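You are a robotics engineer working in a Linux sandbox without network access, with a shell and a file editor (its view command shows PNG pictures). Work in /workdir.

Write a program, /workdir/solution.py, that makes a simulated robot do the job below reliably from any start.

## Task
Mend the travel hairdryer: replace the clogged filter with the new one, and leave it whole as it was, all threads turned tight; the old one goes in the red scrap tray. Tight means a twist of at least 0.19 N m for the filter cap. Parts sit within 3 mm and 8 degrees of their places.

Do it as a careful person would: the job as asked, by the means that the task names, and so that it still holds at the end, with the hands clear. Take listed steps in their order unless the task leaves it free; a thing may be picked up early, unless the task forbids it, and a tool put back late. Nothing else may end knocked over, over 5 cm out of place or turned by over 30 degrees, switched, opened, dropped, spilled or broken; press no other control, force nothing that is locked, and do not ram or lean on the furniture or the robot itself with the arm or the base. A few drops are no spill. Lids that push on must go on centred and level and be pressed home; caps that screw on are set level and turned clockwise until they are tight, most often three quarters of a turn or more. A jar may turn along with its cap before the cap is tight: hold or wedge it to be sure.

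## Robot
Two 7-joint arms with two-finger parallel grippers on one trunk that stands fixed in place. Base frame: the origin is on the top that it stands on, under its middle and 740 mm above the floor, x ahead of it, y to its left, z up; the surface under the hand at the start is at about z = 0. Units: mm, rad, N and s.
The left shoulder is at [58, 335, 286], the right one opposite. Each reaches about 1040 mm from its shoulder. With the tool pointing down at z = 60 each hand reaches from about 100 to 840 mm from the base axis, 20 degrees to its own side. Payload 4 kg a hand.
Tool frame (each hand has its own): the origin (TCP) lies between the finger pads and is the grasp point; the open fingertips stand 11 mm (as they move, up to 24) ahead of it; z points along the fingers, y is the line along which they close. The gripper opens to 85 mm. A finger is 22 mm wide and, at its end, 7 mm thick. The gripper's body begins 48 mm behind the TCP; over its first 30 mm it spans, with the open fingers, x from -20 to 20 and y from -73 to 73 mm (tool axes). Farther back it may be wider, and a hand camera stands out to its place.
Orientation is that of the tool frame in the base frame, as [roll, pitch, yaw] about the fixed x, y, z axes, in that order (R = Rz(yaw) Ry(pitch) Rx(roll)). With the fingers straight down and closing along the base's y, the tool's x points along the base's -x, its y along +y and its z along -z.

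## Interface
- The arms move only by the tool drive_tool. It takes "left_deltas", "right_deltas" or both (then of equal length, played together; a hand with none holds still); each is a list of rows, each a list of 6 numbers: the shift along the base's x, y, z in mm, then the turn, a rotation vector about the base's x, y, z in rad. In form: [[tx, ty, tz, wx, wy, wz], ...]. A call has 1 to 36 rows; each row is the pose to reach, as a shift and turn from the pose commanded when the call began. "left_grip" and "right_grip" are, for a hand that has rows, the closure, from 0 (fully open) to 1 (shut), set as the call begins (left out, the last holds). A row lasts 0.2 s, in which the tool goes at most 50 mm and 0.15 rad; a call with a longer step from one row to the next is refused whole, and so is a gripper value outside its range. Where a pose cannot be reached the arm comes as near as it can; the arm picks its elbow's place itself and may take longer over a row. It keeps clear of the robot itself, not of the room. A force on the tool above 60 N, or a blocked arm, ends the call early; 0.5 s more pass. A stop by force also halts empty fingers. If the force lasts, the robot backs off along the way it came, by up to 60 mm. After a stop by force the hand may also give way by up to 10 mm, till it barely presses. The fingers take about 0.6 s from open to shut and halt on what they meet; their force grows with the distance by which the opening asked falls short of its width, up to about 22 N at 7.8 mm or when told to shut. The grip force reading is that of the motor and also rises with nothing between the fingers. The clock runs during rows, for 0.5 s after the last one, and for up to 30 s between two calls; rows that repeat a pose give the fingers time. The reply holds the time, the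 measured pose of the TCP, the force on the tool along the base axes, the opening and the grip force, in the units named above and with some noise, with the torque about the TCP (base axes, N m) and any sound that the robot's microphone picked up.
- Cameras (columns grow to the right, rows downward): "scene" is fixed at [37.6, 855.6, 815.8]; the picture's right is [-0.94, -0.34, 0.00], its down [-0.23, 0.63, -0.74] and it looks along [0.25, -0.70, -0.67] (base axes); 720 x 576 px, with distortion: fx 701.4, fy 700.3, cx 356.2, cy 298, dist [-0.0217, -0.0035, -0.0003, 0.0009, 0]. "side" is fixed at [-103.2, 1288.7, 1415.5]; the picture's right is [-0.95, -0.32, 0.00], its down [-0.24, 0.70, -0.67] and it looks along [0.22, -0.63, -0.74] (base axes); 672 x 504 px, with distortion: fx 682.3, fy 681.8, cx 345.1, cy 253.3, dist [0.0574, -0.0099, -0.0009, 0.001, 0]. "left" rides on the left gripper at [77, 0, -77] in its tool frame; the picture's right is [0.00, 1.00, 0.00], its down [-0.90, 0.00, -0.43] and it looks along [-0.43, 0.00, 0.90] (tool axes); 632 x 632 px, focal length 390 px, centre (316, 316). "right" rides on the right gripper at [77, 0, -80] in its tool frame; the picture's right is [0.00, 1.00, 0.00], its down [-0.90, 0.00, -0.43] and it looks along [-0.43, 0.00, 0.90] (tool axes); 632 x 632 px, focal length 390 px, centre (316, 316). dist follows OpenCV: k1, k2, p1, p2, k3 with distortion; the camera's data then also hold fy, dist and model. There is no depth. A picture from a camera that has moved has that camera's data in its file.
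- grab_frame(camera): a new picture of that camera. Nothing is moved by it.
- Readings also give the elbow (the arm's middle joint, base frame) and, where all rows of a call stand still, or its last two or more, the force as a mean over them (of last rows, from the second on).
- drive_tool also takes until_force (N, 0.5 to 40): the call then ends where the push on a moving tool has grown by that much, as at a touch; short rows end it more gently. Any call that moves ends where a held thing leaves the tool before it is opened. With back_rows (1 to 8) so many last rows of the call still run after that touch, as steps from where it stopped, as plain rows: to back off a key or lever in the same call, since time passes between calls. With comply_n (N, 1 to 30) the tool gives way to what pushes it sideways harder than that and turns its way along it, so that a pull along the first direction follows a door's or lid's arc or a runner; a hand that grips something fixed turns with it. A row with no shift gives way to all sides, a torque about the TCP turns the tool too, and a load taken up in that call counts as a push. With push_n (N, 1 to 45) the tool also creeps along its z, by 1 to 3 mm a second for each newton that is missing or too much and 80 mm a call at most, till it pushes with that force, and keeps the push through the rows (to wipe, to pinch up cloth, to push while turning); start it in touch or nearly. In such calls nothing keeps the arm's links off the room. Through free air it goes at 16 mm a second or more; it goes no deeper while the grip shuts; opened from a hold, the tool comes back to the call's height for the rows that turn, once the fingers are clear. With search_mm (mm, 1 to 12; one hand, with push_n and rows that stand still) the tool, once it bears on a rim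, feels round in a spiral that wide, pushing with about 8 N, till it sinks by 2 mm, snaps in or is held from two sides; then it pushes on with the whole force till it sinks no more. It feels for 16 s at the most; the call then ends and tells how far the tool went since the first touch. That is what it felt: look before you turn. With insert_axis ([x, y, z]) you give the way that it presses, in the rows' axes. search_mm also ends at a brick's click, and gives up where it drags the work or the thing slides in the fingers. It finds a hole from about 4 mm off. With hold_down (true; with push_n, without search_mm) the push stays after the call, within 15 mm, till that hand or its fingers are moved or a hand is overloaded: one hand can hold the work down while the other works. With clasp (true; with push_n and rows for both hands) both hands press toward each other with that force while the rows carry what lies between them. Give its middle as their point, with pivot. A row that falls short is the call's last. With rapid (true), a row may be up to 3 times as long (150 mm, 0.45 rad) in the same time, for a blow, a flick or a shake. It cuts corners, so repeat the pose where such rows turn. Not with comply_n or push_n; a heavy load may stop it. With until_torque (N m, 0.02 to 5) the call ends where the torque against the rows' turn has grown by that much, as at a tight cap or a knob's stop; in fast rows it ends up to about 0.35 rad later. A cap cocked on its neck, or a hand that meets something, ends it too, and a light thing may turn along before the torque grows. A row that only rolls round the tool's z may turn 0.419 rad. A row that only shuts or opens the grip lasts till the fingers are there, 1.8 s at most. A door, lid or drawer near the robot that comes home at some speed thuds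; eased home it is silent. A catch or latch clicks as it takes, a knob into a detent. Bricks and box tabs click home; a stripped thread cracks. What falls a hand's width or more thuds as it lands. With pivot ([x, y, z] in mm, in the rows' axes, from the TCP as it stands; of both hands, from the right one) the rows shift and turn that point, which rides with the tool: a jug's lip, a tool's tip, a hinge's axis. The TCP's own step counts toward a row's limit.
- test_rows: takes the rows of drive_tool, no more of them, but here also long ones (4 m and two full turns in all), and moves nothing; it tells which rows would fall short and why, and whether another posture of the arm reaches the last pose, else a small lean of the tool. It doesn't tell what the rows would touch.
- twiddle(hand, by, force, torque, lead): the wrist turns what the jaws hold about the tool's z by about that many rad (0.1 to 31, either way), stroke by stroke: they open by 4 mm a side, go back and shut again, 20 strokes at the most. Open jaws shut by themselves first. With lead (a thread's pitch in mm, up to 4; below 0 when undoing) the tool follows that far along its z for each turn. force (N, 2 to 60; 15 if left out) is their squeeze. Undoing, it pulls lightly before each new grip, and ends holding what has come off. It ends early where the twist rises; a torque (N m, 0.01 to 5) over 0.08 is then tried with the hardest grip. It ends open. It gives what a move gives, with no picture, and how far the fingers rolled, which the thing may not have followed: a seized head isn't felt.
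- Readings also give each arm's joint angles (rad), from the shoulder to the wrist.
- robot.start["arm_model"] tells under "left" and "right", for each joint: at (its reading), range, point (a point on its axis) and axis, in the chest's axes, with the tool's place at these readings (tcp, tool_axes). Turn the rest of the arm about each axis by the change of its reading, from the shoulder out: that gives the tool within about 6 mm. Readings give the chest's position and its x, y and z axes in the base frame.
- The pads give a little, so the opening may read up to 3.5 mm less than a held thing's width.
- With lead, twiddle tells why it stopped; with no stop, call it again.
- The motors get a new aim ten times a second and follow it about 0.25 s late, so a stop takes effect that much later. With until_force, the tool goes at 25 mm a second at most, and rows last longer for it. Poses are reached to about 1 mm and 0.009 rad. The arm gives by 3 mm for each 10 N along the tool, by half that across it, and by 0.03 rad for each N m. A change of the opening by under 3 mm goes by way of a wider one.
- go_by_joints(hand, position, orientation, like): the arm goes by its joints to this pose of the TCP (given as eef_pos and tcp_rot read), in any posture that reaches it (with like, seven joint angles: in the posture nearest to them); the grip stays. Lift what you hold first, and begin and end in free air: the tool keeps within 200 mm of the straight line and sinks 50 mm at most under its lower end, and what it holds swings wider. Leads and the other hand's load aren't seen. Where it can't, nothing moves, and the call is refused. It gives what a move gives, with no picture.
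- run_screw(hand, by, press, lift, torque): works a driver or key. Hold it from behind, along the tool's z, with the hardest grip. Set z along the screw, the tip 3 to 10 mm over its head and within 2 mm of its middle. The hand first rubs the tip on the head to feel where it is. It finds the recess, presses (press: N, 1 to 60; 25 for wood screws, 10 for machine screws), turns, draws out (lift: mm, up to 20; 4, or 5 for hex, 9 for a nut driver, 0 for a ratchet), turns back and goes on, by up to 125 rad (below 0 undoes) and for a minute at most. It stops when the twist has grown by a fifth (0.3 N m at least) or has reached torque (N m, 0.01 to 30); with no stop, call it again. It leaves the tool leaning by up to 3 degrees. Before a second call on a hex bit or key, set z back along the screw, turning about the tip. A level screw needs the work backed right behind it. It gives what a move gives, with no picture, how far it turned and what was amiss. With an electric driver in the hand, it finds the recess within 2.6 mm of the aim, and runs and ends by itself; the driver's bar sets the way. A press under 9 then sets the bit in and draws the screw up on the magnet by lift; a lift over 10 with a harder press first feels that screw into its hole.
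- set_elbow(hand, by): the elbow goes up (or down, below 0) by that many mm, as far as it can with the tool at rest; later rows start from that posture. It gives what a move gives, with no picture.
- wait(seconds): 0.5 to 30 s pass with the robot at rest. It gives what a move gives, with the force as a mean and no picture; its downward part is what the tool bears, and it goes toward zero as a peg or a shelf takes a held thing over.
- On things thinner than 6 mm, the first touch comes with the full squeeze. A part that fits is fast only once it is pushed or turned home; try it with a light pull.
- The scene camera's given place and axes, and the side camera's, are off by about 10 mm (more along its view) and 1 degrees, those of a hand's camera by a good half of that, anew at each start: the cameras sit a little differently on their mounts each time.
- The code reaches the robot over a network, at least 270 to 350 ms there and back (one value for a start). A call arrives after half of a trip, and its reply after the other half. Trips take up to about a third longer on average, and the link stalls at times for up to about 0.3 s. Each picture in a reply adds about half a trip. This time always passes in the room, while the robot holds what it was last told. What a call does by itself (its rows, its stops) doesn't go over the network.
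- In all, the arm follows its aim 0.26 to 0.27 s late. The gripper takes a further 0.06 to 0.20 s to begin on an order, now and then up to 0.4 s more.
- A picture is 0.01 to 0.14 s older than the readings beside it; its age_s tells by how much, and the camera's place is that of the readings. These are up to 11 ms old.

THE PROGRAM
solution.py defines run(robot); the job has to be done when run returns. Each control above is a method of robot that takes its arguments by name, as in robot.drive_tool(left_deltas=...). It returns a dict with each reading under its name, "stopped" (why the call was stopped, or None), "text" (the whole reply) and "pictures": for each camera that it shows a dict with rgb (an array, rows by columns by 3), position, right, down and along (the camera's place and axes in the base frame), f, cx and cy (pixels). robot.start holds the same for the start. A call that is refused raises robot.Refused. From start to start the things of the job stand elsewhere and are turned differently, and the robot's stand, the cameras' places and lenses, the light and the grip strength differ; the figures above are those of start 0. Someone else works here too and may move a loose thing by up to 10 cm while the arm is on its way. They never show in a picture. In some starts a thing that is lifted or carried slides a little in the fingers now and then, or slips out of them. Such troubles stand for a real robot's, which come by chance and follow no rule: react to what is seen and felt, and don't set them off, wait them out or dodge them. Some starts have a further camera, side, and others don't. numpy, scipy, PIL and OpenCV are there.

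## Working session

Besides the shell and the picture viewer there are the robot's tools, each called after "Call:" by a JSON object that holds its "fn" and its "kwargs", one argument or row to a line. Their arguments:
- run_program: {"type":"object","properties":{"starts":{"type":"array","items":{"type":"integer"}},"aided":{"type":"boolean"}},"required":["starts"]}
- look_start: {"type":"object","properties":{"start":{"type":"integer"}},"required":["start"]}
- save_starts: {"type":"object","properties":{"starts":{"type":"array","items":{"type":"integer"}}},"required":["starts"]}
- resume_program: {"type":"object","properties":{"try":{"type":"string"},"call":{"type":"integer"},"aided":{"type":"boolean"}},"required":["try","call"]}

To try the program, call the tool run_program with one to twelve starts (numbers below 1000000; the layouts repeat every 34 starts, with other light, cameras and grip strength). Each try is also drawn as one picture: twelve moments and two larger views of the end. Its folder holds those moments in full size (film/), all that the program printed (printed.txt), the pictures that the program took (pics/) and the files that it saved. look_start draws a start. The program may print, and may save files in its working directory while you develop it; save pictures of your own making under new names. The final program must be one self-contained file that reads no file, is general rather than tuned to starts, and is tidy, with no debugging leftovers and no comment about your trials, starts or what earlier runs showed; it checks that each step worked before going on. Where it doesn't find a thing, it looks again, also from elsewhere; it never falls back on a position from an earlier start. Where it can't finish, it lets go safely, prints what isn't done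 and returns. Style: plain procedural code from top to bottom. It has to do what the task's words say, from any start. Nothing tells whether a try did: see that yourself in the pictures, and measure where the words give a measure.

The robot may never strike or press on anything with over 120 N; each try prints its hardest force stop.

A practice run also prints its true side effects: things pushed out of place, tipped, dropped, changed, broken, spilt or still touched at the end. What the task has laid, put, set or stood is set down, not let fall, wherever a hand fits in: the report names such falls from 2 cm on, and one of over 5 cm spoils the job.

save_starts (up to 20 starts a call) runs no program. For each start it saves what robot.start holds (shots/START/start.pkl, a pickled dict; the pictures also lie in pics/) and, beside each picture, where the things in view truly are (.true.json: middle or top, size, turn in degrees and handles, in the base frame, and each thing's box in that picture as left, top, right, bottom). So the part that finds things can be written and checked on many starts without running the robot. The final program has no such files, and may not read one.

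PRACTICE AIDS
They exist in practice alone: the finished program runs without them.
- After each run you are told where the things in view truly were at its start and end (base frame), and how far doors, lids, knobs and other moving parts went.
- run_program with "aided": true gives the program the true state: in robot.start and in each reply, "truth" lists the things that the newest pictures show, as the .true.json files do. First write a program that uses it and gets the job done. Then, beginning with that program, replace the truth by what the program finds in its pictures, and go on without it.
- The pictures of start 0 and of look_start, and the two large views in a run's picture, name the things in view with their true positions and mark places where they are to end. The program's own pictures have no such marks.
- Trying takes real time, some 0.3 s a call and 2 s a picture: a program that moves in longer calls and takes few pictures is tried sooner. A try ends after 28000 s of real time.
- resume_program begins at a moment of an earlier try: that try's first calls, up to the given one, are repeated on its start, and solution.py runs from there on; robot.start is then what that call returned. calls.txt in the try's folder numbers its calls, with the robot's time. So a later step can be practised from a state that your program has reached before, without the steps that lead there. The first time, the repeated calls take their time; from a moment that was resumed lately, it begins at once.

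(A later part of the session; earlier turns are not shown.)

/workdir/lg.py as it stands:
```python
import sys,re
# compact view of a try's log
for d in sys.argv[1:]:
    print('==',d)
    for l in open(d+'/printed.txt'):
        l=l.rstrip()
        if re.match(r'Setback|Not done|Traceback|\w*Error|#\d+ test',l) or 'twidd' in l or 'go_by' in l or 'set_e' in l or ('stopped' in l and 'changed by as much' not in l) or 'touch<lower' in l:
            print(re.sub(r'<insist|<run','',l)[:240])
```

Call:
{"fn": "run_program", "kwargs": {
  "starts": [0,3,4,11,17]
}}

```text
start 0: the program ran to its end; ended at 446 s after 172 calls; force stops 0; side effects: none; picture: runs/011_start0/film.png
truly, at the start (base frame, mm): new filter middle [302.0, 376.0, 11.0], turned -34.0 degrees; filter cap middle [203.0, 303.0, 151.0], turned 0.0 degrees; clogged filter middle [203.0, 303.0, 149.0], turned 0.0 degrees; scrap tray top [225.0, 138.0, 4.0], turned -98.0 degrees; long pin row middle [265.0, -17.0, 14.0], turned -94.0 degrees; dryer leaflet middle [566.0, 179.0, 133.0], turned -95.0 degrees; long pin row middle [265.0, -62.0, 14.0], turned -90.0 degrees; short pin row middle [265.0, -107.0, 14.0], turned -86.0 degrees; red scrap tray middle [225.0, 138.0, 13.0], turned -98.0 degrees; travel dryer middle [268.0, 303.0, 77.0], turned 0.0 degrees; long pin row middle [182.0, -37.0, 14.0], turned -94.0 degrees; long pin row middle [265.0, -152.0, 14.0], turned -94.0 degrees; short pin row middle [265.0, -197.0, 14.0], turned -90.0 degrees; brush body middle [182.0, -197.0, 7.0], turned -90.0 degrees; hairbrush leaflet middle [581.0, -267.0, 133.0], turned -90.0 degrees; long pin row middle [265.0, -242.0, 14.0], turned -86.0 degrees
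truly, at the end (base frame, mm): new filter middle [204.0, 303.0, 149.0], turned -133.0 degrees; filter cap middle [204.0, 303.0, 151.0], turned 56.0 degrees; clogged filter middle [226.0, 139.0, 15.0], turned 105.0 degrees; scrap tray top [225.0, 138.0, 4.0], turned -98.0 degrees; travel dryer middle [269.0, 303.0, 77.0], turned 0.0 degrees; red scrap tray middle [225.0, 138.0, 13.0], turned -98.0 degrees; dryer leaflet middle [566.0, 179.0, 133.0], turned -95.0 degrees; long pin row middle [265.0, -17.0, 14.0], turned -94.0 degrees; long pin row middle [182.0, -37.0, 14.0], turned -94.0 degrees
 294.8, 260.2] r[-0.0, 2.06] w56.9 q[1.3, 0.9, -0.4, 0.6, 0.3, 1.6, 0.6]  
#159 346s drive travel<bring_over_neck<screw_cap_on r p[194.9, 294.4, 259.9] r[0.0, 0.76] w56.9 q[1.3, 0.9, -0.2, 0.6, 0.1, 1.6, -0.7]  
#160 look right look<bring_over_neck<screw_cap_on
    cap: level[191.2 291.7 259.9] top[194.4 295.2 264.6] score 1.51 tilt 0.3 tone 0.23 contrast 0.69
    new filter: level[203.8 303.7 160. ] top[204.4 304.3 162.2] score 1.15 tilt 1.9 tone 1.18 contrast 0.74
#161 348s drive bring_over_neck<screw_cap_on<insist r p[203.8, 303.1, 193.4] r[0.0, 0.76] w56.9 q[1.3, 0.9, -0.2, 0.7, 0.1, 1.5, -0.7]  
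#162 look right look<bring_over_neck<screw_cap_on
    cap: level[200.2 300.2 193.4] top[203.3 303.5 197.9] score 1.46 tilt 0.5 tone 0.15 contrast 0.46
#163 350s drive home_in<lower_on_neck<screw_cap_on r p[203.8, 303.2, 180.7] r[0.0, 0.76] w56.9 q[1.3, 0.9, -0.2, 0.8, 0.1, 1.4, -0.7]  
#164 351s drive home_in<lower_on_neck<screw_cap_on r p[204.5, 303.4, 178.4] r[0.0, 0.76] w56.9 q[1.3, 1.0, -0.2, 0.8, 0.1, 1.4, -0.7]  
#165 354s drive touch<lower_on_neck<screw_cap_on r p[205.2, 303.3, 170.2] r[0.0, 0.76] w56.9 q[1.3, 1.0, -0.2, 0.8, 0.1, 1.4, -0.7] stopped in row 9 (right hand): the force on the tool changed by as much as was asked; the  
#166 417s twidd twiddle<screw_cap_on<insist r p[204.0, 303.6, 167.0] r[0.0, -1.51] w70.3 q[1.4, 1.0, 0.3, 0.8, -0.3, 1.4, -2.7]  ['fingers rolled: 14.835', 'strokes: 6']
#167 439s twidd twiddle<screw_cap_on<insist r p[204.1, 305.1, 168.0] r[0.01, 1.51] w70.9 q[1.3, 1.0, -0.3, 0.8, 0.2, 1.4, 0.1] the twist at the wrist rose to the torque asked for ['fingers rolled: 0.035', 'strokes: 2']
#168 441s drive set_opening<screw_cap_on<insist r p[204.1, 305.1, 167.9] r[0.01, 1.51] w85.4 q[1.3, 1.0, -0.3, 0.8, 0.2, 1.4, 0.1]  
#169 442s drive rise<screw_cap_on<insist r p[206.8, 304.9, 221.1] r[0.01, 1.51] w85.4 q[1.3, 1.0, -0.3, 0.6, 0.2, 1.6, 0.1]  
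#170 look right look<check_seated<screw_cap_on
    cap: level[203.9 306.5 170.5] top[203.8 304.  166.4] score 1.07 tilt 0.6 tone 0.58 contrast 0.93
Done: screw the cap on tight
#171 444s drive rise<clear_away<insist l p[59.9, 591.2, 399.9] r[0.0, 1.57] w85.3 q[-0.7, -0.2, 0.7, 1.7, 0.1, 1.6, -0.2]  
#172 446s drive rise<clear_away<insist r p[204.3, 304.3, 300.1] r[0.01, 1.51] w85.4 q[1.3, 1.0, -0.2, 0.2, 0.2, 1.9, 0.1]  
yaw 0.7529549803153424 handle 6.2482787221397 tray namespace(middle=array([224.9, 140.2,   4. ]), yaw=np.float64(1.4464413512741916), misfit=np.float64(2.662629382422111))

start 3: the program ran to its end; ended at 361 s after 128 calls; force stops 0; side effects: none; picture: runs/011_start3/film.png
truly, at the start (base frame, mm): new filter middle [39.0, 584.0, 11.0], turned 145.0 degrees; filter cap middle [153.0, 553.0, 151.0], turned 0.0 degrees; clogged filter middle [153.0, 553.0, 149.0], turned 0.0 degrees; scrap tray top [207.0, 389.0, 4.0], turned -149.0 degrees; travel dryer middle [218.0, 553.0, 77.0], turned 0.0 degrees; hairbrush leaflet middle [531.0, -17.0, 133.0], turned -90.0 degrees; short pin row middle [215.0, 53.0, 14.0], turned -90.0 degrees; long pin row middle [215.0, 98.0, 14.0], turned -94.0 degrees; long pin row middle [215.0, 8.0, 14.0], turned -86.0 degrees; short pin row middle [215.0, 143.0, 14.0], turned -86.0 degrees; long pin row middle [215.0, 188.0, 14.0], turned -90.0 degrees; long pin row middle [215.0, 233.0, 14.0], turned -94.0 degrees; brush grip middle [213.0, -85.0, 9.0], turned -85.0 degrees; brush body middle [132.0, 53.0, 7.0], turned -90.0 degrees; peg block middle [207.0, -192.0, 10.0], turned -90.0 degrees
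truly, at the end (base frame, mm): new filter middle [154.0, 553.0, 149.0], turned 100.0 degrees; filter cap middle [154.0, 553.0, 151.0], turned 131.0 degrees; clogged filter middle [212.0, 385.0, 15.0], turned 71.0 degrees; scrap tray top [207.0, 390.0, 4.0], turned -149.0 degrees; travel dryer middle [219.0, 553.0, 77.0], turned 0.0 degrees; red scrap tray middle [207.0, 390.0, 13.0], turned -149.0 degrees; dryer leaflet middle [490.0, 441.0, 133.0], turned -91.0 degrees; peg block middle [207.0, -192.0, 10.0], turned -90.0 degrees; long pin row middle [215.0, 233.0, 14.0], turned -94.0 degrees
[-0.0, 1.17] w56.3 q[-0.5, -0.0, 0.7, 2.3, 0.0, 0.9, -0.0]  
#114 look left look<bring_over_neck<screw_cap_on
    cap: level[151.8 545.2 192. ] top[154.6 551.9 198. ] score 1.36 tilt 0.8 tone 0.14 contrast 0.68
#115 262s drive home_in<lower_on_neck<screw_cap_on l p[155.5, 552.0, 178.7] r[-0.0, 1.17] w56.3 q[-0.5, 0.0, 0.7, 2.3, -0.0, 0.8, 0.0]  
#116 263s drive home_in<lower_on_neck<screw_cap_on l p[155.6, 552.6, 175.6] r[-0.0, 1.17] w56.3 q[-0.5, 0.0, 0.7, 2.3, -0.0, 0.8, 0.0]  
#117 264s drive home_in<lower_on_neck<screw_cap_on l p[154.1, 552.5, 173.7] r[-0.0, 1.17] w56.3 q[-0.5, 0.0, 0.7, 2.3, -0.0, 0.8, 0.0]  
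#118 265s drive home_in<lower_on_neck<screw_cap_on l p[154.9, 551.6, 172.6] r[-0.0, 1.17] w56.3 q[-0.5, 0.0, 0.7, 2.3, -0.0, 0.8, 0.0]  
#119 266s drive home_in<lower_on_neck<screw_cap_on l p[154.9, 551.7, 172.7] r[-0.0, 1.17] w56.3 q[-0.5, 0.0, 0.7, 2.3, -0.0, 0.8, 0.0]  
#120 267s drive home_in<lower_on_neck<screw_cap_on l p[154.0, 552.3, 171.3] r[-0.0, 1.17] w56.3 q[-0.5, 0.0, 0.7, 2.3, -0.0, 0.8, 0.1]  
#121 269s drive touch<lower_on_neck<screw_cap_on l p[154.8, 553.1, 169.2] r[-0.0, 1.17] w56.3 q[-0.5, 0.1, 0.7, 2.3, -0.0, 0.8, 0.1] stopped in row 4 (left hand): the force on the tool changed by as much as was asked; the c 
#122 332s twidd twiddle<screw_cap_on<insist l p[154.3, 553.7, 164.4] r[0.01, -1.45] w69.4 q[-0.8, 0.1, 0.4, 2.3, -0.0, 0.7, 2.7]  ['fingers rolled: 15.184', 'strokes: 6']
#123 354s twidd twiddle<screw_cap_on<insist l p[154.3, 555.3, 165.5] r[0.01, 1.62] w70.5 q[-0.6, 0.1, 0.7, 2.3, -0.1, 0.8, -0.4] the twist at the wrist rose to the torque asked for ['fingers rolled: 0.017', 'strokes: 2']
#124 356s drive set_opening<screw_cap_on<insist l p[154.4, 555.3, 165.5] r[0.01, 1.62] w85.0 q[-0.6, 0.1, 0.7, 2.3, -0.1, 0.8, -0.4]  
#125 357s drive rise<screw_cap_on<insist l p[152.5, 554.2, 219.2] r[0.0, 1.62] w85.0 q[-0.5, -0.1, 0.6, 2.2, 0.0, 1.0, -0.5]  
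#126 look left look<check_seated<screw_cap_on
    cap: level[153.6 556.8 170.5] top[153.8 554.4 166.8] score 0.98 tilt 0.2 tone 0.29 contrast 0.89
Done: screw the cap on tight
#127 360s drive rise<clear_away<insist l p[153.2, 557.2, 302.3] r[0.0, 1.62] w85.0 q[-0.5, -0.2, 0.6, 2.0, 0.1, 1.3, -0.6]  
#128 361s drive rise<clear_away<insist r p[319.2, -329.6, 399.4] r[-0.0, 0.0] w85.2 q[-0.2, -0.1, -0.2, 1.7, -0.0, 1.6, 0.0]  
yaw 1.1743796024942776 handle 0.0 tray namespace(middle=array([207. , 390.6,   4. ]), yaw=np.float64(0.5404194674908075), misfit=np.float64(5.006321037173919))

start 4: the program ran to its end; ended at 376 s after 159 calls; force stops 0; side effects: none; picture: runs/011_start4/film.png
truly, at the start (base frame, mm): new filter middle [328.0, 190.0, 11.0], turned 65.0 degrees; filter cap middle [203.0, 303.0, 151.0], turned 0.0 degrees; clogged filter middle [203.0, 303.0, 149.0], turned 0.0 degrees; scrap tray top [153.0, 185.0, 4.0], turned -99.0 degrees; dryer leaflet middle [525.0, 192.0, 133.0], turned -91.0 degrees; long pin row middle [265.0, -17.0, 14.0], turned -94.0 degrees; long pin row middle [265.0, -62.0, 14.0], turned -90.0 degrees; short pin row middle [265.0, -107.0, 14.0], turned -86.0 degrees; long pin row middle [182.0, -37.0, 14.0], turned -94.0 degrees; long pin row middle [265.0, -152.0, 14.0], turned -94.0 degrees; travel dryer middle [268.0, 303.0, 77.0], turned 0.0 degrees; short pin row middle [265.0, -197.0, 14.0], turned -90.0 degrees; red scrap tray middle [153.0, 185.0, 13.0], turned -99.0 degrees; brush body middle [182.0, -197.0, 7.0], turned -90.0 degrees; hairbrush leaflet middle [581.0, -267.0, 133.0], turned -90.0 degrees
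truly, at the end (base frame, mm): new filter middle [204.0, 303.0, 149.0], turned 120.0 degrees; filter cap middle [204.0, 303.0, 151.0], turned 8.0 degrees; clogged filter middle [153.0, 184.0, 15.0], turned -41.0 degrees; scrap tray top [153.0, 185.0, 4.0], turned -99.0 degrees; travel dryer middle [269.0, 303.0, 77.0], turned 0.0 degrees; red scrap tray middle [153.0, 185.0, 13.0], turned -99.0 degrees; dryer leaflet middle [525.0, 192.0, 133.0], turned -91.0 degrees; long pin row middle [265.0, -17.0, 14.0], turned -94.0 degrees; long pin row middle [182.0, -37.0, 14.0], turned -94.0 degrees
neck<screw_cap_on
    cap: level[188.6 284.6 257.7] top[194.9 290.8 266.3] score 0.78 tilt 0.4 tone 0.21 contrast 1.70
    new filter: level[204.3 301.9 160. ] top[204.5 302.  160.8] score 1.47 tilt 6.1 tone 1.21 contrast 0.77
#146 305s drive bring_over_neck<screw_cap_on<insist r p[202.0, 300.0, 188.2] r[0.0, 0.75] w56.1 q[1.3, 0.9, -0.2, 0.8, 0.2, 1.5, -0.7]  
#147 look right look<bring_over_neck<screw_cap_on
    cap: level[197.4 294.6 188.2] top[203.5 300.8 196.7] score 0.80 tilt 0.3 tone 0.16 contrast 1.00
#148 307s drive home_in<lower_on_neck<screw_cap_on r p[203.1, 301.8, 175.2] r[0.0, 0.75] w56.1 q[1.3, 1.0, -0.2, 0.8, 0.2, 1.4, -0.7]  
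#149 308s drive home_in<lower_on_neck<screw_cap_on r p[202.3, 301.2, 172.8] r[0.0, 0.75] w56.1 q[1.3, 1.0, -0.2, 0.8, 0.2, 1.4, -0.7]  
#150 310s drive home_in<lower_on_neck<screw_cap_on r p[202.8, 300.6, 170.1] r[0.0, 0.75] w56.1 q[1.3, 1.0, -0.2, 0.8, 0.2, 1.4, -0.7]  
#151 310s drive home_in<lower_on_neck<screw_cap_on r p[203.0, 301.6, 169.5] r[0.0, 0.75] w56.1 q[1.3, 1.0, -0.2, 0.8, 0.2, 1.4, -0.7]  
#152 312s drive home_in<lower_on_neck<screw_cap_on r p[202.8, 301.1, 169.2] r[0.0, 0.75] w56.1 q[1.3, 1.0, -0.2, 0.8, 0.2, 1.4, -0.7]  
#153 314s drive touch<lower_on_neck<screw_cap_on r p[202.7, 302.3, 159.1] r[-0.0, 0.75] w56.1 q[1.3, 1.0, -0.3, 0.8, 0.2, 1.4, -0.7] stopped in row 10 (right hand): the force on the tool changed by as much as was asked; the 
#154 370s twidd twiddle<screw_cap_on<insist r p[203.3, 303.4, 156.6] r[0.01, 1.69] w69.8 q[1.2, 1.0, -0.3, 0.8, 0.3, 1.4, 0.2] the twist at the wrist rose to the torque asked for ['fingers rolled: 9.233', 'strokes: 6']
#155 371s drive set_opening<screw_cap_on<insist r p[203.3, 303.4, 156.5] r[0.01, 1.69] w85.2 q[1.2, 1.0, -0.3, 0.8, 0.3, 1.4, 0.2]  
#156 373s drive rise<screw_cap_on<insist r p[202.1, 303.0, 220.6] r[0.01, 1.69] w85.2 q[1.3, 1.0, -0.3, 0.6, 0.3, 1.6, 0.2]  
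#157 look right look<check_seated<screw_cap_on
    cap: level[203.8 304.7 170.5] top[204.2 302.8 167.1] score 1.15 tilt 0.0 tone 0.52 contrast 1.00
Done: screw the cap on tight
#158 375s drive rise<clear_away<insist l p[60.6, 588.8, 400.3] r[-0.0, 1.57] w85.3 q[-0.5, -0.3, 0.8, 1.7, 0.2, 1.6, -0.3]  
#159 376s drive rise<clear_away<insist r p[203.4, 302.7, 300.0] r[0.01, 1.69] w85.2 q[1.3, 1.0, -0.3, 0.3, 0.3, 1.9, 0.3]  
yaw 0.747983273779955 handle 0.03490658503988659 tray namespace(middle=array([152.4, 185. ,   4. ]), yaw=np.float64(1.4141944652149672), misfit=np.float64(1.4376099833663574))

start 11: the program ran to its end; ended at 337 s after 118 calls; force stops 0; side effects: none; picture: runs/011_start11/film.png
truly, at the start (base frame, mm): new filter middle [271.0, 221.0, 11.0], turned 87.0 degrees; filter cap middle [203.0, 303.0, 151.0], turned 0.0 degrees; clogged filter middle [203.0, 303.0, 149.0], turned 0.0 degrees; scrap tray top [121.0, 165.0, 4.0], turned -10.0 degrees; dryer leaflet middle [557.0, 189.0, 133.0], turned -90.0 degrees; long pin row middle [265.0, -17.0, 14.0], turned -94.0 degrees; long pin row middle [265.0, -62.0, 14.0], turned -90.0 degrees; travel dryer middle [268.0, 303.0, 77.0], turned 0.0 degrees; short pin row middle [265.0, -107.0, 14.0], turned -86.0 degrees; long pin row middle [182.0, -37.0, 14.0], turned -94.0 degrees; long pin row middle [265.0, -152.0, 14.0], turned -94.0 degrees; short pin row middle [265.0, -197.0, 14.0], turned -90.0 degrees; red scrap tray middle [121.0, 165.0, 13.0], turned -10.0 degrees
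truly, at the end (base frame, mm): new filter middle [204.0, 302.0, 149.0], turned -165.0 degrees; filter cap middle [203.0, 303.0, 151.0], turned 47.0 degrees; clogged filter middle [121.0, 165.0, 15.0], turned 42.0 degrees; scrap tray top [121.0, 165.0, 4.0], turned -10.0 degrees; travel dryer middle [269.0, 303.0, 77.0], turned 1.0 degrees; red scrap tray middle [121.0, 165.0, 13.0], turned -10.0 degrees; dryer leaflet middle [557.0, 189.0, 133.0], turned -90.0 degrees; long pin row middle [265.0, -17.0, 14.0], turned -94.0 degrees; long pin row middle [182.0, -37.0, 14.0], turned -94.0 degrees
2.7, 221.8] r[0.0, 1.15] w56.9 q[1.1, 0.5, -0.1, 1.4, 0.1, 1.2, -0.0]  
#105 236s drive travel<bring_over_neck<screw_cap_on r p[190.6, 289.3, 258.7] r[0.0, 0.74] w56.9 q[1.4, 0.9, -0.0, 0.7, 0.0, 1.6, -0.6]  
#106 look right look<bring_over_neck<screw_cap_on
    cap: level[187.7 286.1 258.7] top[190.6 289.  262.8] score 1.48 tilt 0.3 tone 0.24 contrast 0.76
    new filter: level[203.5 302.1 160. ] top[203.9 302.5 161.9] score 1.36 tilt 2.4 tone 0.96 contrast 0.86
#107 238s drive bring_over_neck<screw_cap_on<insist r p[204.3, 300.7, 194.0] r[0.0, 0.74] w56.9 q[1.3, 0.9, -0.0, 0.8, 0.0, 1.5, -0.6]  
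#108 look right look<bring_over_neck<screw_cap_on
    cap: level[201.1 296.7 194. ] top[204.  299.6 198.1] score 1.46 tilt 0.2 tone 0.18 contrast 0.61
#109 240s drive home_in<lower_on_neck<screw_cap_on r p[203.2, 302.0, 181.5] r[0.0, 0.74] w56.9 q[1.3, 0.9, -0.0, 0.8, 0.0, 1.4, -0.6]  
#110 241s drive home_in<lower_on_neck<screw_cap_on r p[203.8, 302.8, 177.2] r[0.0, 0.74] w56.9 q[1.3, 0.9, -0.0, 0.8, 0.0, 1.4, -0.6]  
#111 244s drive touch<lower_on_neck<screw_cap_on r p[204.3, 304.1, 170.8] r[0.0, 0.74] w56.9 q[1.3, 0.9, -0.0, 0.8, 0.0, 1.4, -0.6] stopped in row 9 (right hand): the force on the tool changed by as much as was asked; the  
#112 308s twidd twiddle<screw_cap_on<insist r p[203.2, 304.0, 167.9] r[-0.01, -1.52] w70.8 q[1.5, 1.0, 0.4, 0.8, -0.3, 1.4, -2.7]  ['fingers rolled: 14.835', 'strokes: 6']
#113 330s twidd twiddle<screw_cap_on<insist r p[203.6, 305.1, 169.1] r[0.0, 1.46] w70.3 q[1.3, 1.0, -0.2, 0.8, 0.2, 1.4, 0.0] the twist at the wrist rose to the torque asked for ['fingers rolled: 0.035', 'strokes: 2']
#114 332s drive set_opening<screw_cap_on<insist r p[203.5, 305.1, 169.1] r[0.0, 1.46] w85.5 q[1.3, 1.0, -0.2, 0.8, 0.2, 1.4, 0.0]  
#115 333s drive rise<screw_cap_on<insist r p[204.2, 304.4, 220.1] r[0.0, 1.46] w85.5 q[1.3, 0.9, -0.2, 0.7, 0.2, 1.6, 0.0]  
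#116 look right look<check_seated<screw_cap_on
    cap: level[204.1 304.4 170.5] top[204.  302.2 166.7] score 1.05 tilt 0.1 tone 0.49 contrast 0.92
Done: screw the cap on tight
#117 336s drive rise<clear_away<insist l p[58.8, 590.4, 402.3] r[0.0, 1.57] w85.3 q[-0.3, -0.3, 0.9, 1.7, 0.2, 1.6, -0.4]  
#118 337s drive rise<clear_away<insist r p[205.0, 305.5, 300.6] r[0.0, 1.46] w85.5 q[1.3, 1.0, -0.2, 0.3, 0.2, 1.9, 0.1]  
yaw 0.7436811539421317 handle 0.06981317007977318 tray namespace(middle=array([121.3, 163.5,   4. ]), yaw=np.float64(2.9721796555860376), misfit=np.float64(1.8617208034772972))

start 17: the program ran to its end; ended at 351 s after 142 calls; force stops 0; side effects: none; picture: runs/011_start17/film.png
truly, at the start (base frame, mm): new filter middle [212.0, 383.0, 11.0], turned 142.0 degrees; filter cap middle [153.0, 553.0, 151.0], turned 0.0 degrees; clogged filter middle [153.0, 553.0, 149.0], turned 0.0 degrees; scrap tray top [42.0, 504.0, 4.0], turned 180.0 degrees; hairbrush leaflet middle [531.0, -17.0, 133.0], turned -90.0 degrees; travel dryer middle [218.0, 553.0, 77.0], turned 0.0 degrees; short pin row middle [215.0, 53.0, 14.0], turned -90.0 degrees; long pin row middle [215.0, 98.0, 14.0], turned -94.0 degrees; long pin row middle [215.0, 8.0, 14.0], turned -86.0 degrees; short pin row middle [215.0, 143.0, 14.0], turned -86.0 degrees; long pin row middle [215.0, 188.0, 14.0], turned -90.0 degrees; brush grip middle [213.0, -85.0, 9.0], turned -85.0 degrees; long pin row middle [215.0, 233.0, 14.0], turned -94.0 degrees; brush body middle [132.0, 53.0, 7.0], turned -90.0 degrees; red scrap tray middle [42.0, 504.0, 13.0], turned 180.0 degrees; long pin row middle [132.0, 213.0, 14.0], turned -94.0 degrees
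truly, at the end (base frame, mm): new filter middle [154.0, 553.0, 149.0], turned -139.0 degrees; filter cap middle [154.0, 553.0, 151.0], turned 28.0 degrees; clogged filter middle [38.0, 507.0, 15.0], turned 44.0 degrees; scrap tray top [42.0, 504.0, 4.0], turned 180.0 degrees; travel dryer middle [219.0, 553.0, 77.0], turned -1.0 degrees; red scrap tray middle [42.0, 504.0, 13.0], turned 180.0 degrees; peg block middle [207.0, -192.0, 10.0], turned -90.0 degrees; long pin row middle [215.0, 233.0, 14.0], turned -94.0 degrees; dryer leaflet middle [520.0, 430.0, 133.0], turned -94.0 degrees; long pin row middle [132.0, 213.0, 14.0], turned -94.0 degrees
ing_over_neck<screw_cap_on l p[302.4, 434.2, 51.1] r[0.0, 0.4] w56.4 q[-0.2, 0.5, 0.2, 2.4, -0.4, 0.3, 0.4]  
#129 278s drive rise<pick_up<bring_over_neck l p[302.1, 433.0, 219.7] r[0.0, 0.4] w56.4 q[0.0, -0.0, 0.4, 2.2, 0.0, 1.0, 0.0]  
#130 280s drive travel<bring_over_neck<screw_cap_on l p[146.4, 540.4, 258.9] r[0.0, 1.18] w56.4 q[-0.3, -0.2, 0.7, 2.2, 0.2, 1.1, -0.2]  
#131 look left look<bring_over_neck<screw_cap_on
    cap: level[143.9 536.4 258.9] top[146.3 541.7 264.5] score 1.55 tilt 0.4 tone 0.16 contrast 0.81
    new filter: level[151.7 553.8 160. ] top[151.9 554.3 161.6] score 1.24 tilt 0.1 tone 1.33 contrast 0.94
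#132 282s drive bring_over_neck<screw_cap_on<insist l p[152.2, 552.8, 190.5] r[0.0, 1.18] w56.4 q[-0.3, -0.0, 0.9, 2.3, 0.0, 0.9, -0.0]  
#133 look left look<bring_over_neck<screw_cap_on
    cap: level[149.4 548.5 190.5] top[151.9 554.1 196.5] score 1.53 tilt 0.1 tone 0.16 contrast 0.79
#134 284s drive home_in<lower_on_neck<screw_cap_on l p[151.8, 552.5, 176.5] r[0.0, 1.18] w56.4 q[-0.3, 0.0, 0.9, 2.3, -0.0, 0.8, 0.1]  
#135 286s drive home_in<lower_on_neck<screw_cap_on l p[151.7, 552.7, 174.5] r[0.0, 1.18] w56.4 q[-0.3, 0.0, 0.9, 2.3, -0.0, 0.8, 0.1]  
#136 288s drive touch<lower_on_neck<screw_cap_on l p[151.4, 551.8, 164.8] r[0.0, 1.18] w56.4 q[-0.3, 0.1, 0.9, 2.4, -0.1, 0.8, 0.1] stopped in row 10 (left hand): the force on the tool changed by as much as was asked; the  
#137 344s twidd twiddle<screw_cap_on<insist l p[153.1, 552.0, 162.4] r[0.0, 1.05] w70.1 q[-0.5, 0.1, 0.7, 2.4, -0.1, 0.7, 0.2] the twist at the wrist rose to the torque asked for ['fingers rolled: 9.128', 'strokes: 6']
#138 346s drive set_opening<screw_cap_on<insist l p[153.3, 552.4, 162.4] r[0.0, 1.05] w85.1 q[-0.5, 0.1, 0.7, 2.4, -0.1, 0.7, 0.2]  
#139 347s drive rise<screw_cap_on<insist l p[154.0, 552.0, 220.8] r[-0.0, 1.06] w85.1 q[-0.5, -0.1, 0.7, 2.2, 0.1, 1.0, 0.0]  
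#140 look left look<check_seated<screw_cap_on
    cap: level[154.2 555.4 170.5] top[153.2 553.6 166.7] score 1.19 tilt 0.0 tone 0.56 contrast 0.93
Done: screw the cap on tight
#141 350s drive rise<clear_away<insist l p[152.2, 551.5, 300.4] r[-0.0, 1.06] w85.1 q[-0.5, -0.2, 0.6, 2.0, 0.1, 1.3, -0.1]  
#142 351s drive rise<clear_away<insist r p[320.4, -329.7, 400.0] r[0.0, -0.0] w85.2 q[0.6, -0.2, 0.5, 1.7, 0.1, 1.6, -0.1]  
yaw 1.1840425227085292 handle 0.03490658503988659 tray namespace(middle=array([ 41.3, 502.4,   4. ]), yaw=np.float64(3.141592653589793), misfit=np.float64(2.9773897723620593))
```

```bash
cd /workdir && python3 lg.py runs/011_start{0,3,4,11,17} | cut -c1-200; grep -n "cap:\|set_aside\|Setback" runs/011_start4/printed.txt | cut -c1-200
```

```text
== runs/011_start0
#29 120s twidd twiddle<pick_up<take_cap_off r p[204.6, 301.7, 172.1] r[0.0, 1.97] w56.8 q[1.2, 1.0, -0.3, 0.8, 0.2, 1.4, 0.5] it has come off its thread and is still held ['fingers rolled: -10.647', '
Setback: the new filter has to be taken again from straight above
#121 284s drive touch<lower_on_neck<fit_new_filter r p[204.8, 303.3, 167.8] r[-0.0, 0.75] w38.0 q[1.3, 0.9, -0.2, 0.8, 0.2, 1.4, -0.7] stopped in row 10 (right hand): the force on the tool changed by 
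Setback: the new filter is not where it was
Setback: the new filter is not where it was
#165 354s drive touch<lower_on_neck<screw_cap_on r p[205.2, 303.3, 170.2] r[0.0, 0.76] w56.9 q[1.3, 1.0, -0.2, 0.8, 0.1, 1.4, -0.7] stopped in row 9 (right hand): the force on the tool changed by as m
#166 417s twidd twiddle<screw_cap_on r p[204.0, 303.6, 167.0] r[0.0, -1.51] w70.3 q[1.4, 1.0, 0.3, 0.8, -0.3, 1.4, -2.7]  ['fingers rolled: 14.835', 'strokes: 6']
#167 439s twidd twiddle<screw_cap_on r p[204.1, 305.1, 168.0] r[0.01, 1.51] w70.9 q[1.3, 1.0, -0.3, 0.8, 0.2, 1.4, 0.1] the twist at the wrist rose to the torque asked for ['fingers rolled: 0.035', 's
== runs/011_start3
#29 125s twidd twiddle<pick_up<take_cap_off l p[153.9, 551.6, 173.3] r[0.0, -2.31] w56.7 q[-0.6, 0.0, 0.6, 2.3, -0.0, 0.8, -2.8] it has come off its thread and is still held ['fingers rolled: -12.235'
#32 test (row 13: joint 6, 7 at its end (1 is at the shoulder); short by 9.0 mm and 2.112 rad; another posture of the a
#67 194s set_e raise_elbow<hover<pick_up l p[39.0, 585.0, 220.7] r[0.0, 1.91] w56.3 q[-0.8, -0.0, 0.9, 2.2, 0.0, 1.0, -0.3]  ['left hand out of reach, approached as far as the arm can: row 1']
#91 226s drive touch<lower_on_neck<fit_new_filter l p[154.6, 552.0, 168.2] r[0.0, 1.17] w37.7 q[-0.5, 0.1, 0.7, 2.3, -0.0, 0.8, 0.1] stopped in row 8 (left hand): the force on the tool changed by as m
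#121 269s drive touch<lower_on_neck<screw_cap_on l p[154.8, 553.1, 169.2] r[-0.0, 1.17] w56.3 q[-0.5, 0.1, 0.7, 2.3, -0.0, 0.8, 0.1] stopped in row 4 (left hand): the force on the tool changed by as m
#122 332s twidd twiddle<screw_cap_on l p[154.3, 553.7, 164.4] r[0.01, -1.45] w69.4 q[-0.8, 0.1, 0.4, 2.3, -0.0, 0.7, 2.7]  ['fingers rolled: 15.184', 'strokes: 6']
#123 354s twidd twiddle<screw_cap_on l p[154.3, 555.3, 165.5] r[0.01, 1.62] w70.5 q[-0.6, 0.1, 0.7, 2.3, -0.1, 0.8, -0.4] the twist at the wrist rose to the torque asked for ['fingers rolled: 0.017', 
== runs/011_start4
#28 121s twidd twiddle<pick_up<take_cap_off r p[204.3, 301.7, 173.2] r[0.0, 2.15] w56.8 q[1.2, 1.0, -0.3, 0.8, 0.2, 1.4, 0.7] it has come off its thread and is still held ['fingers rolled: -10.821', '
Setback: the new filter is not where it was
Setback: the new filter has to be taken again from straight above
#100 test (row 6: the arm would meet the other arm; short by 0.0 mm and 0.122 rad; another posture of the arm reaches th
#101 test (row 7: the arm would meet the other arm; short by 0.0 mm and 0.192 rad; another posture of the arm reaches th
#102 test (row 6: the arm would meet the other arm; short by 0.0 mm and 0.052 rad; another posture of the arm reaches th
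#125 276s drive touch<lower_on_neck<fit_new_filter r p[203.3, 301.6, 167.9] r[-0.0, 0.75] w37.5 q[1.2, 1.0, -0.3, 0.8, 0.2, 1.4, -0.7] stopped in row 11 (right hand): the force on the tool changed by 
#153 314s drive touch<lower_on_neck<screw_cap_on r p[202.7, 302.3, 159.1] r[-0.0, 0.75] w56.1 q[1.3, 1.0, -0.3, 0.8, 0.2, 1.4, -0.7] stopped in row 10 (right hand): the force on the tool changed by as
#154 370s twidd twiddle<screw_cap_on r p[203.3, 303.4, 156.6] r[0.01, 1.69] w69.8 q[1.2, 1.0, -0.3, 0.8, 0.3, 1.4, 0.2] the twist at the wrist rose to the torque asked for ['fingers rolled: 9.233', 's
== runs/011_start11
#29 121s twidd twiddle<pick_up<take_cap_off r p[204.1, 301.2, 169.3] r[0.0, 2.14] w56.9 q[1.2, 1.0, -0.3, 0.8, 0.2, 1.4, 0.7] it has come off its thread and is still held ['fingers rolled: -10.821', '
#85 210s drive touch<lower_on_neck<fit_new_filter r p[203.7, 302.9, 167.2] r[0.0, 0.74] w37.9 q[1.3, 0.9, 0.0, 0.8, -0.0, 1.4, -0.6] stopped in row 9 (right hand): the force on the tool changed by as 
#111 244s drive touch<lower_on_neck<screw_cap_on r p[204.3, 304.1, 170.8] r[0.0, 0.74] w56.9 q[1.3, 0.9, -0.0, 0.8, 0.0, 1.4, -0.6] stopped in row 9 (right hand): the force on the tool changed by as m
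#112 308s twidd twiddle<screw_cap_on r p[203.2, 304.0, 167.9] r[-0.01, -1.52] w70.8 q[1.5, 1.0, 0.4, 0.8, -0.3, 1.4, -2.7]  ['fingers rolled: 14.835', 'strokes: 6']
#113 330s twidd twiddle<screw_cap_on r p[203.6, 305.1, 169.1] r[0.0, 1.46] w70.3 q[1.3, 1.0, -0.2, 0.8, 0.2, 1.4, 0.0] the twist at the wrist rose to the torque asked for ['fingers rolled: 0.035', 'st
== runs/011_start17
#29 122s twidd twiddle<pick_up<take_cap_off l p[153.2, 552.4, 173.4] r[-0.01, -2.31] w56.8 q[-0.6, 0.0, 0.6, 2.3, -0.0, 0.8, -2.8] it has come off its thread and is still held ['fingers rolled: -12.23
#32 test (row 26: joint 7 at its end (1 is at the shoulder); short by 5.0 mm and 3.421 rad; another posture of the arm
#33 test (row 28: joint 7 at its end (1 is at the shoulder); short by 4.0 mm and 3.508 rad; another posture of the arm
Setback: the new filter has to be taken again from straight above
#110 251s drive touch<lower_on_neck<fit_new_filter l p[152.1, 553.8, 167.8] r[-0.0, 1.18] w38.1 q[-0.4, 0.1, 0.8, 2.3, -0.1, 0.8, 0.1] stopped in row 9 (left hand): the force on the tool changed by as
#136 288s drive touch<lower_on_neck<screw_cap_on l p[151.4, 551.8, 164.8] r[0.0, 1.18] w56.4 q[-0.3, 0.1, 0.9, 2.4, -0.1, 0.8, 0.1] stopped in row 10 (left hand): the force on the tool changed by as m
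#137 344s twidd twiddle<screw_cap_on l p[153.1, 552.0, 162.4] r[0.0, 1.05] w70.1 q[-0.5, 0.1, 0.7, 2.4, -0.1, 0.7, 0.2] the twist at the wrist rose to the torque asked for ['fingers rolled: 9.128', 's
13:    cap: level[210.4 305.6 166.6] top[212.  307.  172.5] score 1.31 tilt 0.4 tone 0.49 contrast 0.64
16:    cap: level[207.1 297.1 166.6] top[209.9 295.5 172.5] score 1.44 tilt 0.4 tone 0.29 contrast 0.91
19:    cap: level[202.9 309.1 166.6] top[201.2 312.1 172.9] score 1.44 tilt 0.2 tone 0.30 contrast 0.71
22:    cap: level[208.1 306.1 166.6] top[210.  309.5 172.4] score 1.59 tilt 0.1 tone 0.38 contrast 0.59
28:    cap: level[203.1 302.7 166.6] top[203.1 302.7 166.6] score 1.49 tilt 0.0 tone 0.47 contrast 0.71
31:    cap: level[203.3 302.6 166.6] top[203.2 302.5 166.4] score 1.60 tilt 0.3 tone 0.35 contrast 0.69
41:#32 127s drive hover<set_aside<take_cap_off r p[272.8, 112.5, 220.7] r[-0.0, 1.39] w56.4 q[1.0, 0.5, -0.2, 1.5, 0.1, 1.2, 0.2]  
42:#33 128s drive set_down<set_aside<take_cap_off r p[271.5, 113.3, 61.7] r[-0.0, 1.39] w56.4 q[1.0, 0.7, -0.2, 1.7, 0.2, 0.8, 0.1]  
43:#34 133s drive touch<set_down<set_aside r p[272.7, 112.9, 29.0] r[-0.0, 1.39] w56.4 q[1.0, 0.8, -0.2, 1.7, 0.2, 0.7, 0.1] stopped in row 20 (right hand): the force on the tool changed by as much as
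45:#36 136s drive release<set_down<set_aside r p[273.2, 112.4, 69.2] r[-0.0, 1.39] w71.2 q[1.0, 0.7, -0.2, 1.7, 0.2, 0.8, 0.1]  
82:Setback: the new filter is not where it was
107:#92 230s drive hover<set_aside<bring_over_neck r p[17.0, 189.1, 218.3] r[0.42, -0.69] w37.7 q[1.3, 0.4, -0.2, 1.7, -0.3, 0.8, -2.0]  
108:#93 231s drive set_down<set_aside<bring_over_neck r p[16.1, 186.6, 63.2] r[0.42, -0.69] w37.7 q[1.2, 0.7, -0.3, 1.9, -0.4, 0.4, -1.8]  
109:#94 236s drive touch<set_down<set_aside r p[17.7, 187.8, 34.7] r[0.42, -0.69] w37.7 q[1.2, 0.8, -0.3, 1.9, -0.4, 0.3, -1.7] stopped in row 17 (right hand): the force on the tool changed by as much
111:#96 239s drive release<set_down<set_aside r p[18.0, 188.7, 74.1] r[0.42, -0.69] w52.5 q[1.2, 0.7, -0.3, 1.9, -0.4, 0.4, -1.8]  
113:Setback: the new filter has to be taken again from straight above
154:    cap: level[273.1 112.5  31.5] top[273.1 112.4  31.1] score 0.92 tilt 0.4 tone 0.43 contrast 0.89
157:    cap: level[273.1 113.   31.5] top[273.1 113.   31.4] score 1.47 tilt 0.0 tone 0.27 contrast 0.67
169:    cap: level[188.6 284.6 257.7] top[194.9 290.8 266.3] score 0.78 tilt 0.4 tone 0.21 contrast 1.70
173:    cap: level[197.4 294.6 188.2] top[203.5 300.8 196.7] score 0.80 tilt 0.3 tone 0.16 contrast 1.00
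184:    cap: level[203.8 304.7 170.5] top[204.2 302.8 167.1] score 1.15 tilt 0.0 tone 0.52 contrast 1.00
```

View /workdir/runs/011_start4/film.png

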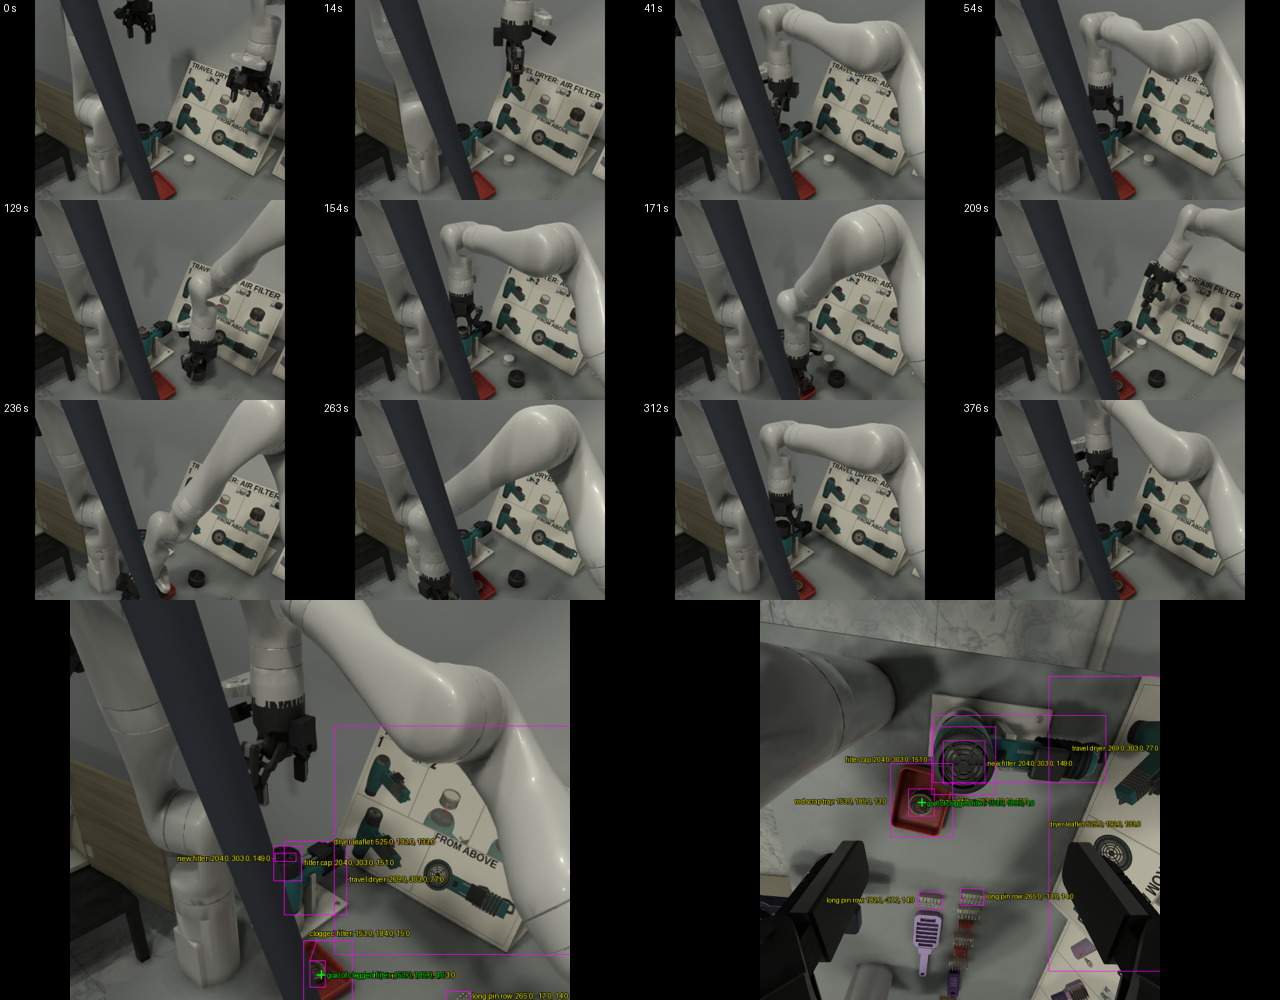

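```bash
cd /workdir && grep -n -A40 "touch<lower_on_neck<fit_new" runs/011_start0/printed.txt | grep "look\|level\|Setback" | cut -c1-200; grep -n -A14 "Done: put the clogged" runs/011_start4/printed.txt | cut -c1-200;  grep -h "new filter: level\[[0-9. ]* 160\. \]\|empty well" runs/01[01]_*/printed.txt | cut -c1-160
```

```text
147-#125 look right look<check_seated<fit_new_filter
148-    new filter: level[205.  304.8 164. ] top[203.9 303.7 161. ] score 1.74 tilt 0.2 tone 1.65 contrast 0.91
151-#128 look right look<confirm<pick_up
152-    cap: level[ 93.  193.7  31.5] top[ 92.8 193.8  30.8] score 0.82 tilt 1.2 tone 0.60 contrast 0.98
154-#130 look right look<confirm<pick_up
155-    cap: level[ 92.7 194.3  31.5] top[ 92.3 194.5  30.8] score 1.22 tilt 0.0 tone 0.35 contrast 0.79
167-#142 look right look<bring_over_neck<screw_cap_on
168-    cap: level[189.  291.  259.4] top[192.2 294.3 264. ] score 1.52 tilt 0.3 tone 0.22 contrast 0.67
169-    new filter: level[203.9 303.5 160. ] top[204.3 304.  161.8] score 1.30 tilt 3.6 tone 0.90 contrast 0.60
170-#143 316s drive rise<look_around<search r p[192.9, 293.7, 300.1] r[0.0, 0.75] w56.9 q[1.3, 0.9, -0.2, 0.5, 0.1, 1.8, -0.6]  
171-#144 look right look<look_around<search
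172-#145 318s drive look_around<search<bring_over_neck r p[194.0, 293.7, 260.7] r[0.0, 0.66] w56.9 q[1.3, 0.9, -0.2, 0.6, 0.1, 1.6, -0.7]  
173-#146 look right look<look_around<search
174-#147 322s drive look_around<search<bring_over_neck r p[192.9, 293.4, 260.0] r[0.0, 2.06] w56.9 q[1.3, 0.9, -0.4, 0.6, 0.3, 1.6, 0.6]  
175-#148 look right look<look_around<search
176-    new filter: level[204.8 304.6 166. ] top[204.  303.7 161.5] score 1.42 tilt 4.3 tone 1.63 contrast 0.94
177-    new filter: level[205.6 305.  166. ] top[204.3 303.9 161. ] score 1.27 tilt 7.5 tone 1.00 contrast 0.66
178-    new filter: level[197.1 310.5 166. ] top[195.2 312.6 173.6] score 0.79 tilt 3.8 tone 0.95 contrast 1.73
179-Setback: the new filter is not where it was
182-#151 look right look<bring_over_neck<screw_cap_on
183-    cap: level[190.1 291.  259.7] top[193.4 294.4 264.3] score 1.50 tilt 0.2 tone 0.21 contrast 0.67
75:Done: put the clogged filter in the tray
76-#64 181s drive hover<pick_up<bring_over_neck r p[328.2, 189.4, 220.2] r[-0.0, 2.66] w56.6 q[0.9, 0.8, -0.5, 1.1, 0.4, 1.4, 1.4]  
77-#65 look right look<confirm<pick_up
78-    new filter: level[328.3 189.4  21.9] top[327.8 189.6  24. ] score 1.74 tilt 1.1 tone 1.81 contrast 1.04
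79-#66 184s drive pick_up<bring_over_neck<fit_new_filter r p[328.4, 188.1, 69.4] r[-0.0, 2.66] w56.6 q[0.9, 0.9, -0.4, 1.3, 0.4, 1.0, 1.3]  
80-#67 look right look<confirm<pick_up
81-    new filter: level[335.4 181.6  21.9] top[345.2 176.5   4.6] score 0.12 tilt 9.6 tone 0.59 contrast 0.89
82-Setback: the new filter is not where it was
83-#68 186s drive set_opening<insist<run r p[328.3, 187.9, 69.1] r[-0.0, 2.66] w68.7 q[0.9, 0.9, -0.4, 1.3, 0.4, 1.0, 1.3]  
84-#69 188s drive rise<insist<run r p[327.7, 189.4, 219.3] r[-0.0, 2.66] w68.7 q[0.9, 0.8, -0.5, 1.1, 0.3, 1.4, 1.4]  
85-#70 190s drive rise<look_around<search r p[328.6, 189.1, 299.3] r[-0.0, 2.66] w84.8 q[0.9, 0.7, -0.5, 0.9, 0.3, 1.6, 1.4]  
86-#71 look right look<look_around<search
87-#72 195s drive look_around<search<pick_up r p[328.0, 188.9, 259.1] r[-0.0, 0.39] w84.8 q[1.1, 0.7, -0.0, 1.0, 0.0, 1.4, -0.7]  
88-#73 look right look<look_around<search
89-#74 199s drive look_around<search<pick_up r p[327.6, 189.0, 259.7] r[0.0, 1.79] w84.8 q[0.9, 0.7, -0.3, 1.0, 0.2, 1.5, 0.6]  
    empty well: level[209.5 301.4 137.2] top[209.4 301.3 136.6] score 1.70 tilt 1.4 tone 0.70 contrast 1.22
    empty well: level[153.4 552.6 137.2] top[153.6 553.2 139. ] score 1.43 tilt 0.1 tone 0.48 contrast 1.29
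    empty well: level[153.2 552.7 137.2] top[153.4 553.  138.1] score 1.47 tilt 0.2 tone 0.55 contrast 1.21
    new filter: level[154.2 553.5 160. ] top[154.5 554.3 162.2] score 1.41 tilt 0.2 tone 1.20 contrast 0.90
    empty well: level[203.8 303.3 137.2] top[203.8 303.4 137.4] score 1.72 tilt 0.9 tone 0.68 contrast 1.21
    new filter: level[203.9 303.5 160. ] top[204.3 304.  161.8] score 1.30 tilt 3.6 tone 0.90 contrast 0.60
    new filter: level[203.8 304.  160. ] top[204.2 304.4 161.5] score 1.31 tilt 3.8 tone 0.99 contrast 0.62
    new filter: level[203.8 303.7 160. ] top[204.4 304.3 162.2] score 1.15 tilt 1.9 tone 1.18 contrast 0.74
    empty well: level[203.2 301.  137.2] top[203.3 301.  137.2] score 1.69 tilt 1.6 tone 0.77 contrast 1.54
    new filter: level[203.5 302.1 160. ] top[203.9 302.5 161.9] score 1.36 tilt 2.4 tone 0.96 contrast 0.86
    empty well: level[152.2 553.2 137.2] top[152.2 553.1 136.7] score 1.86 tilt 0.7 tone 0.57 contrast 1.16
    new filter: level[151.7 553.8 160. ] top[151.9 554.3 161.6] score 1.24 tilt 0.1 tone 1.33 contrast 0.94
    empty well: level[153.7 552.2 137.2] top[153.9 552.6 138.4] score 1.47 tilt 0.3 tone 0.49 contrast 1.19
    new filter: level[154.7 551.9 160. ] top[155.  552.7 162.2] score 1.19 tilt 0.8 tone 1.12 contrast 0.83
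    empty well: level[203.8 301.1 137.2] top[203.7 301.1 137. ] score 1.89 tilt 0.7 tone 0.65 contrast 1.20
    new filter: level[204.3 301.9 160. ] top[204.5 302.  160.8] score 1.47 tilt 6.1 tone 1.21 contrast 0.77
```

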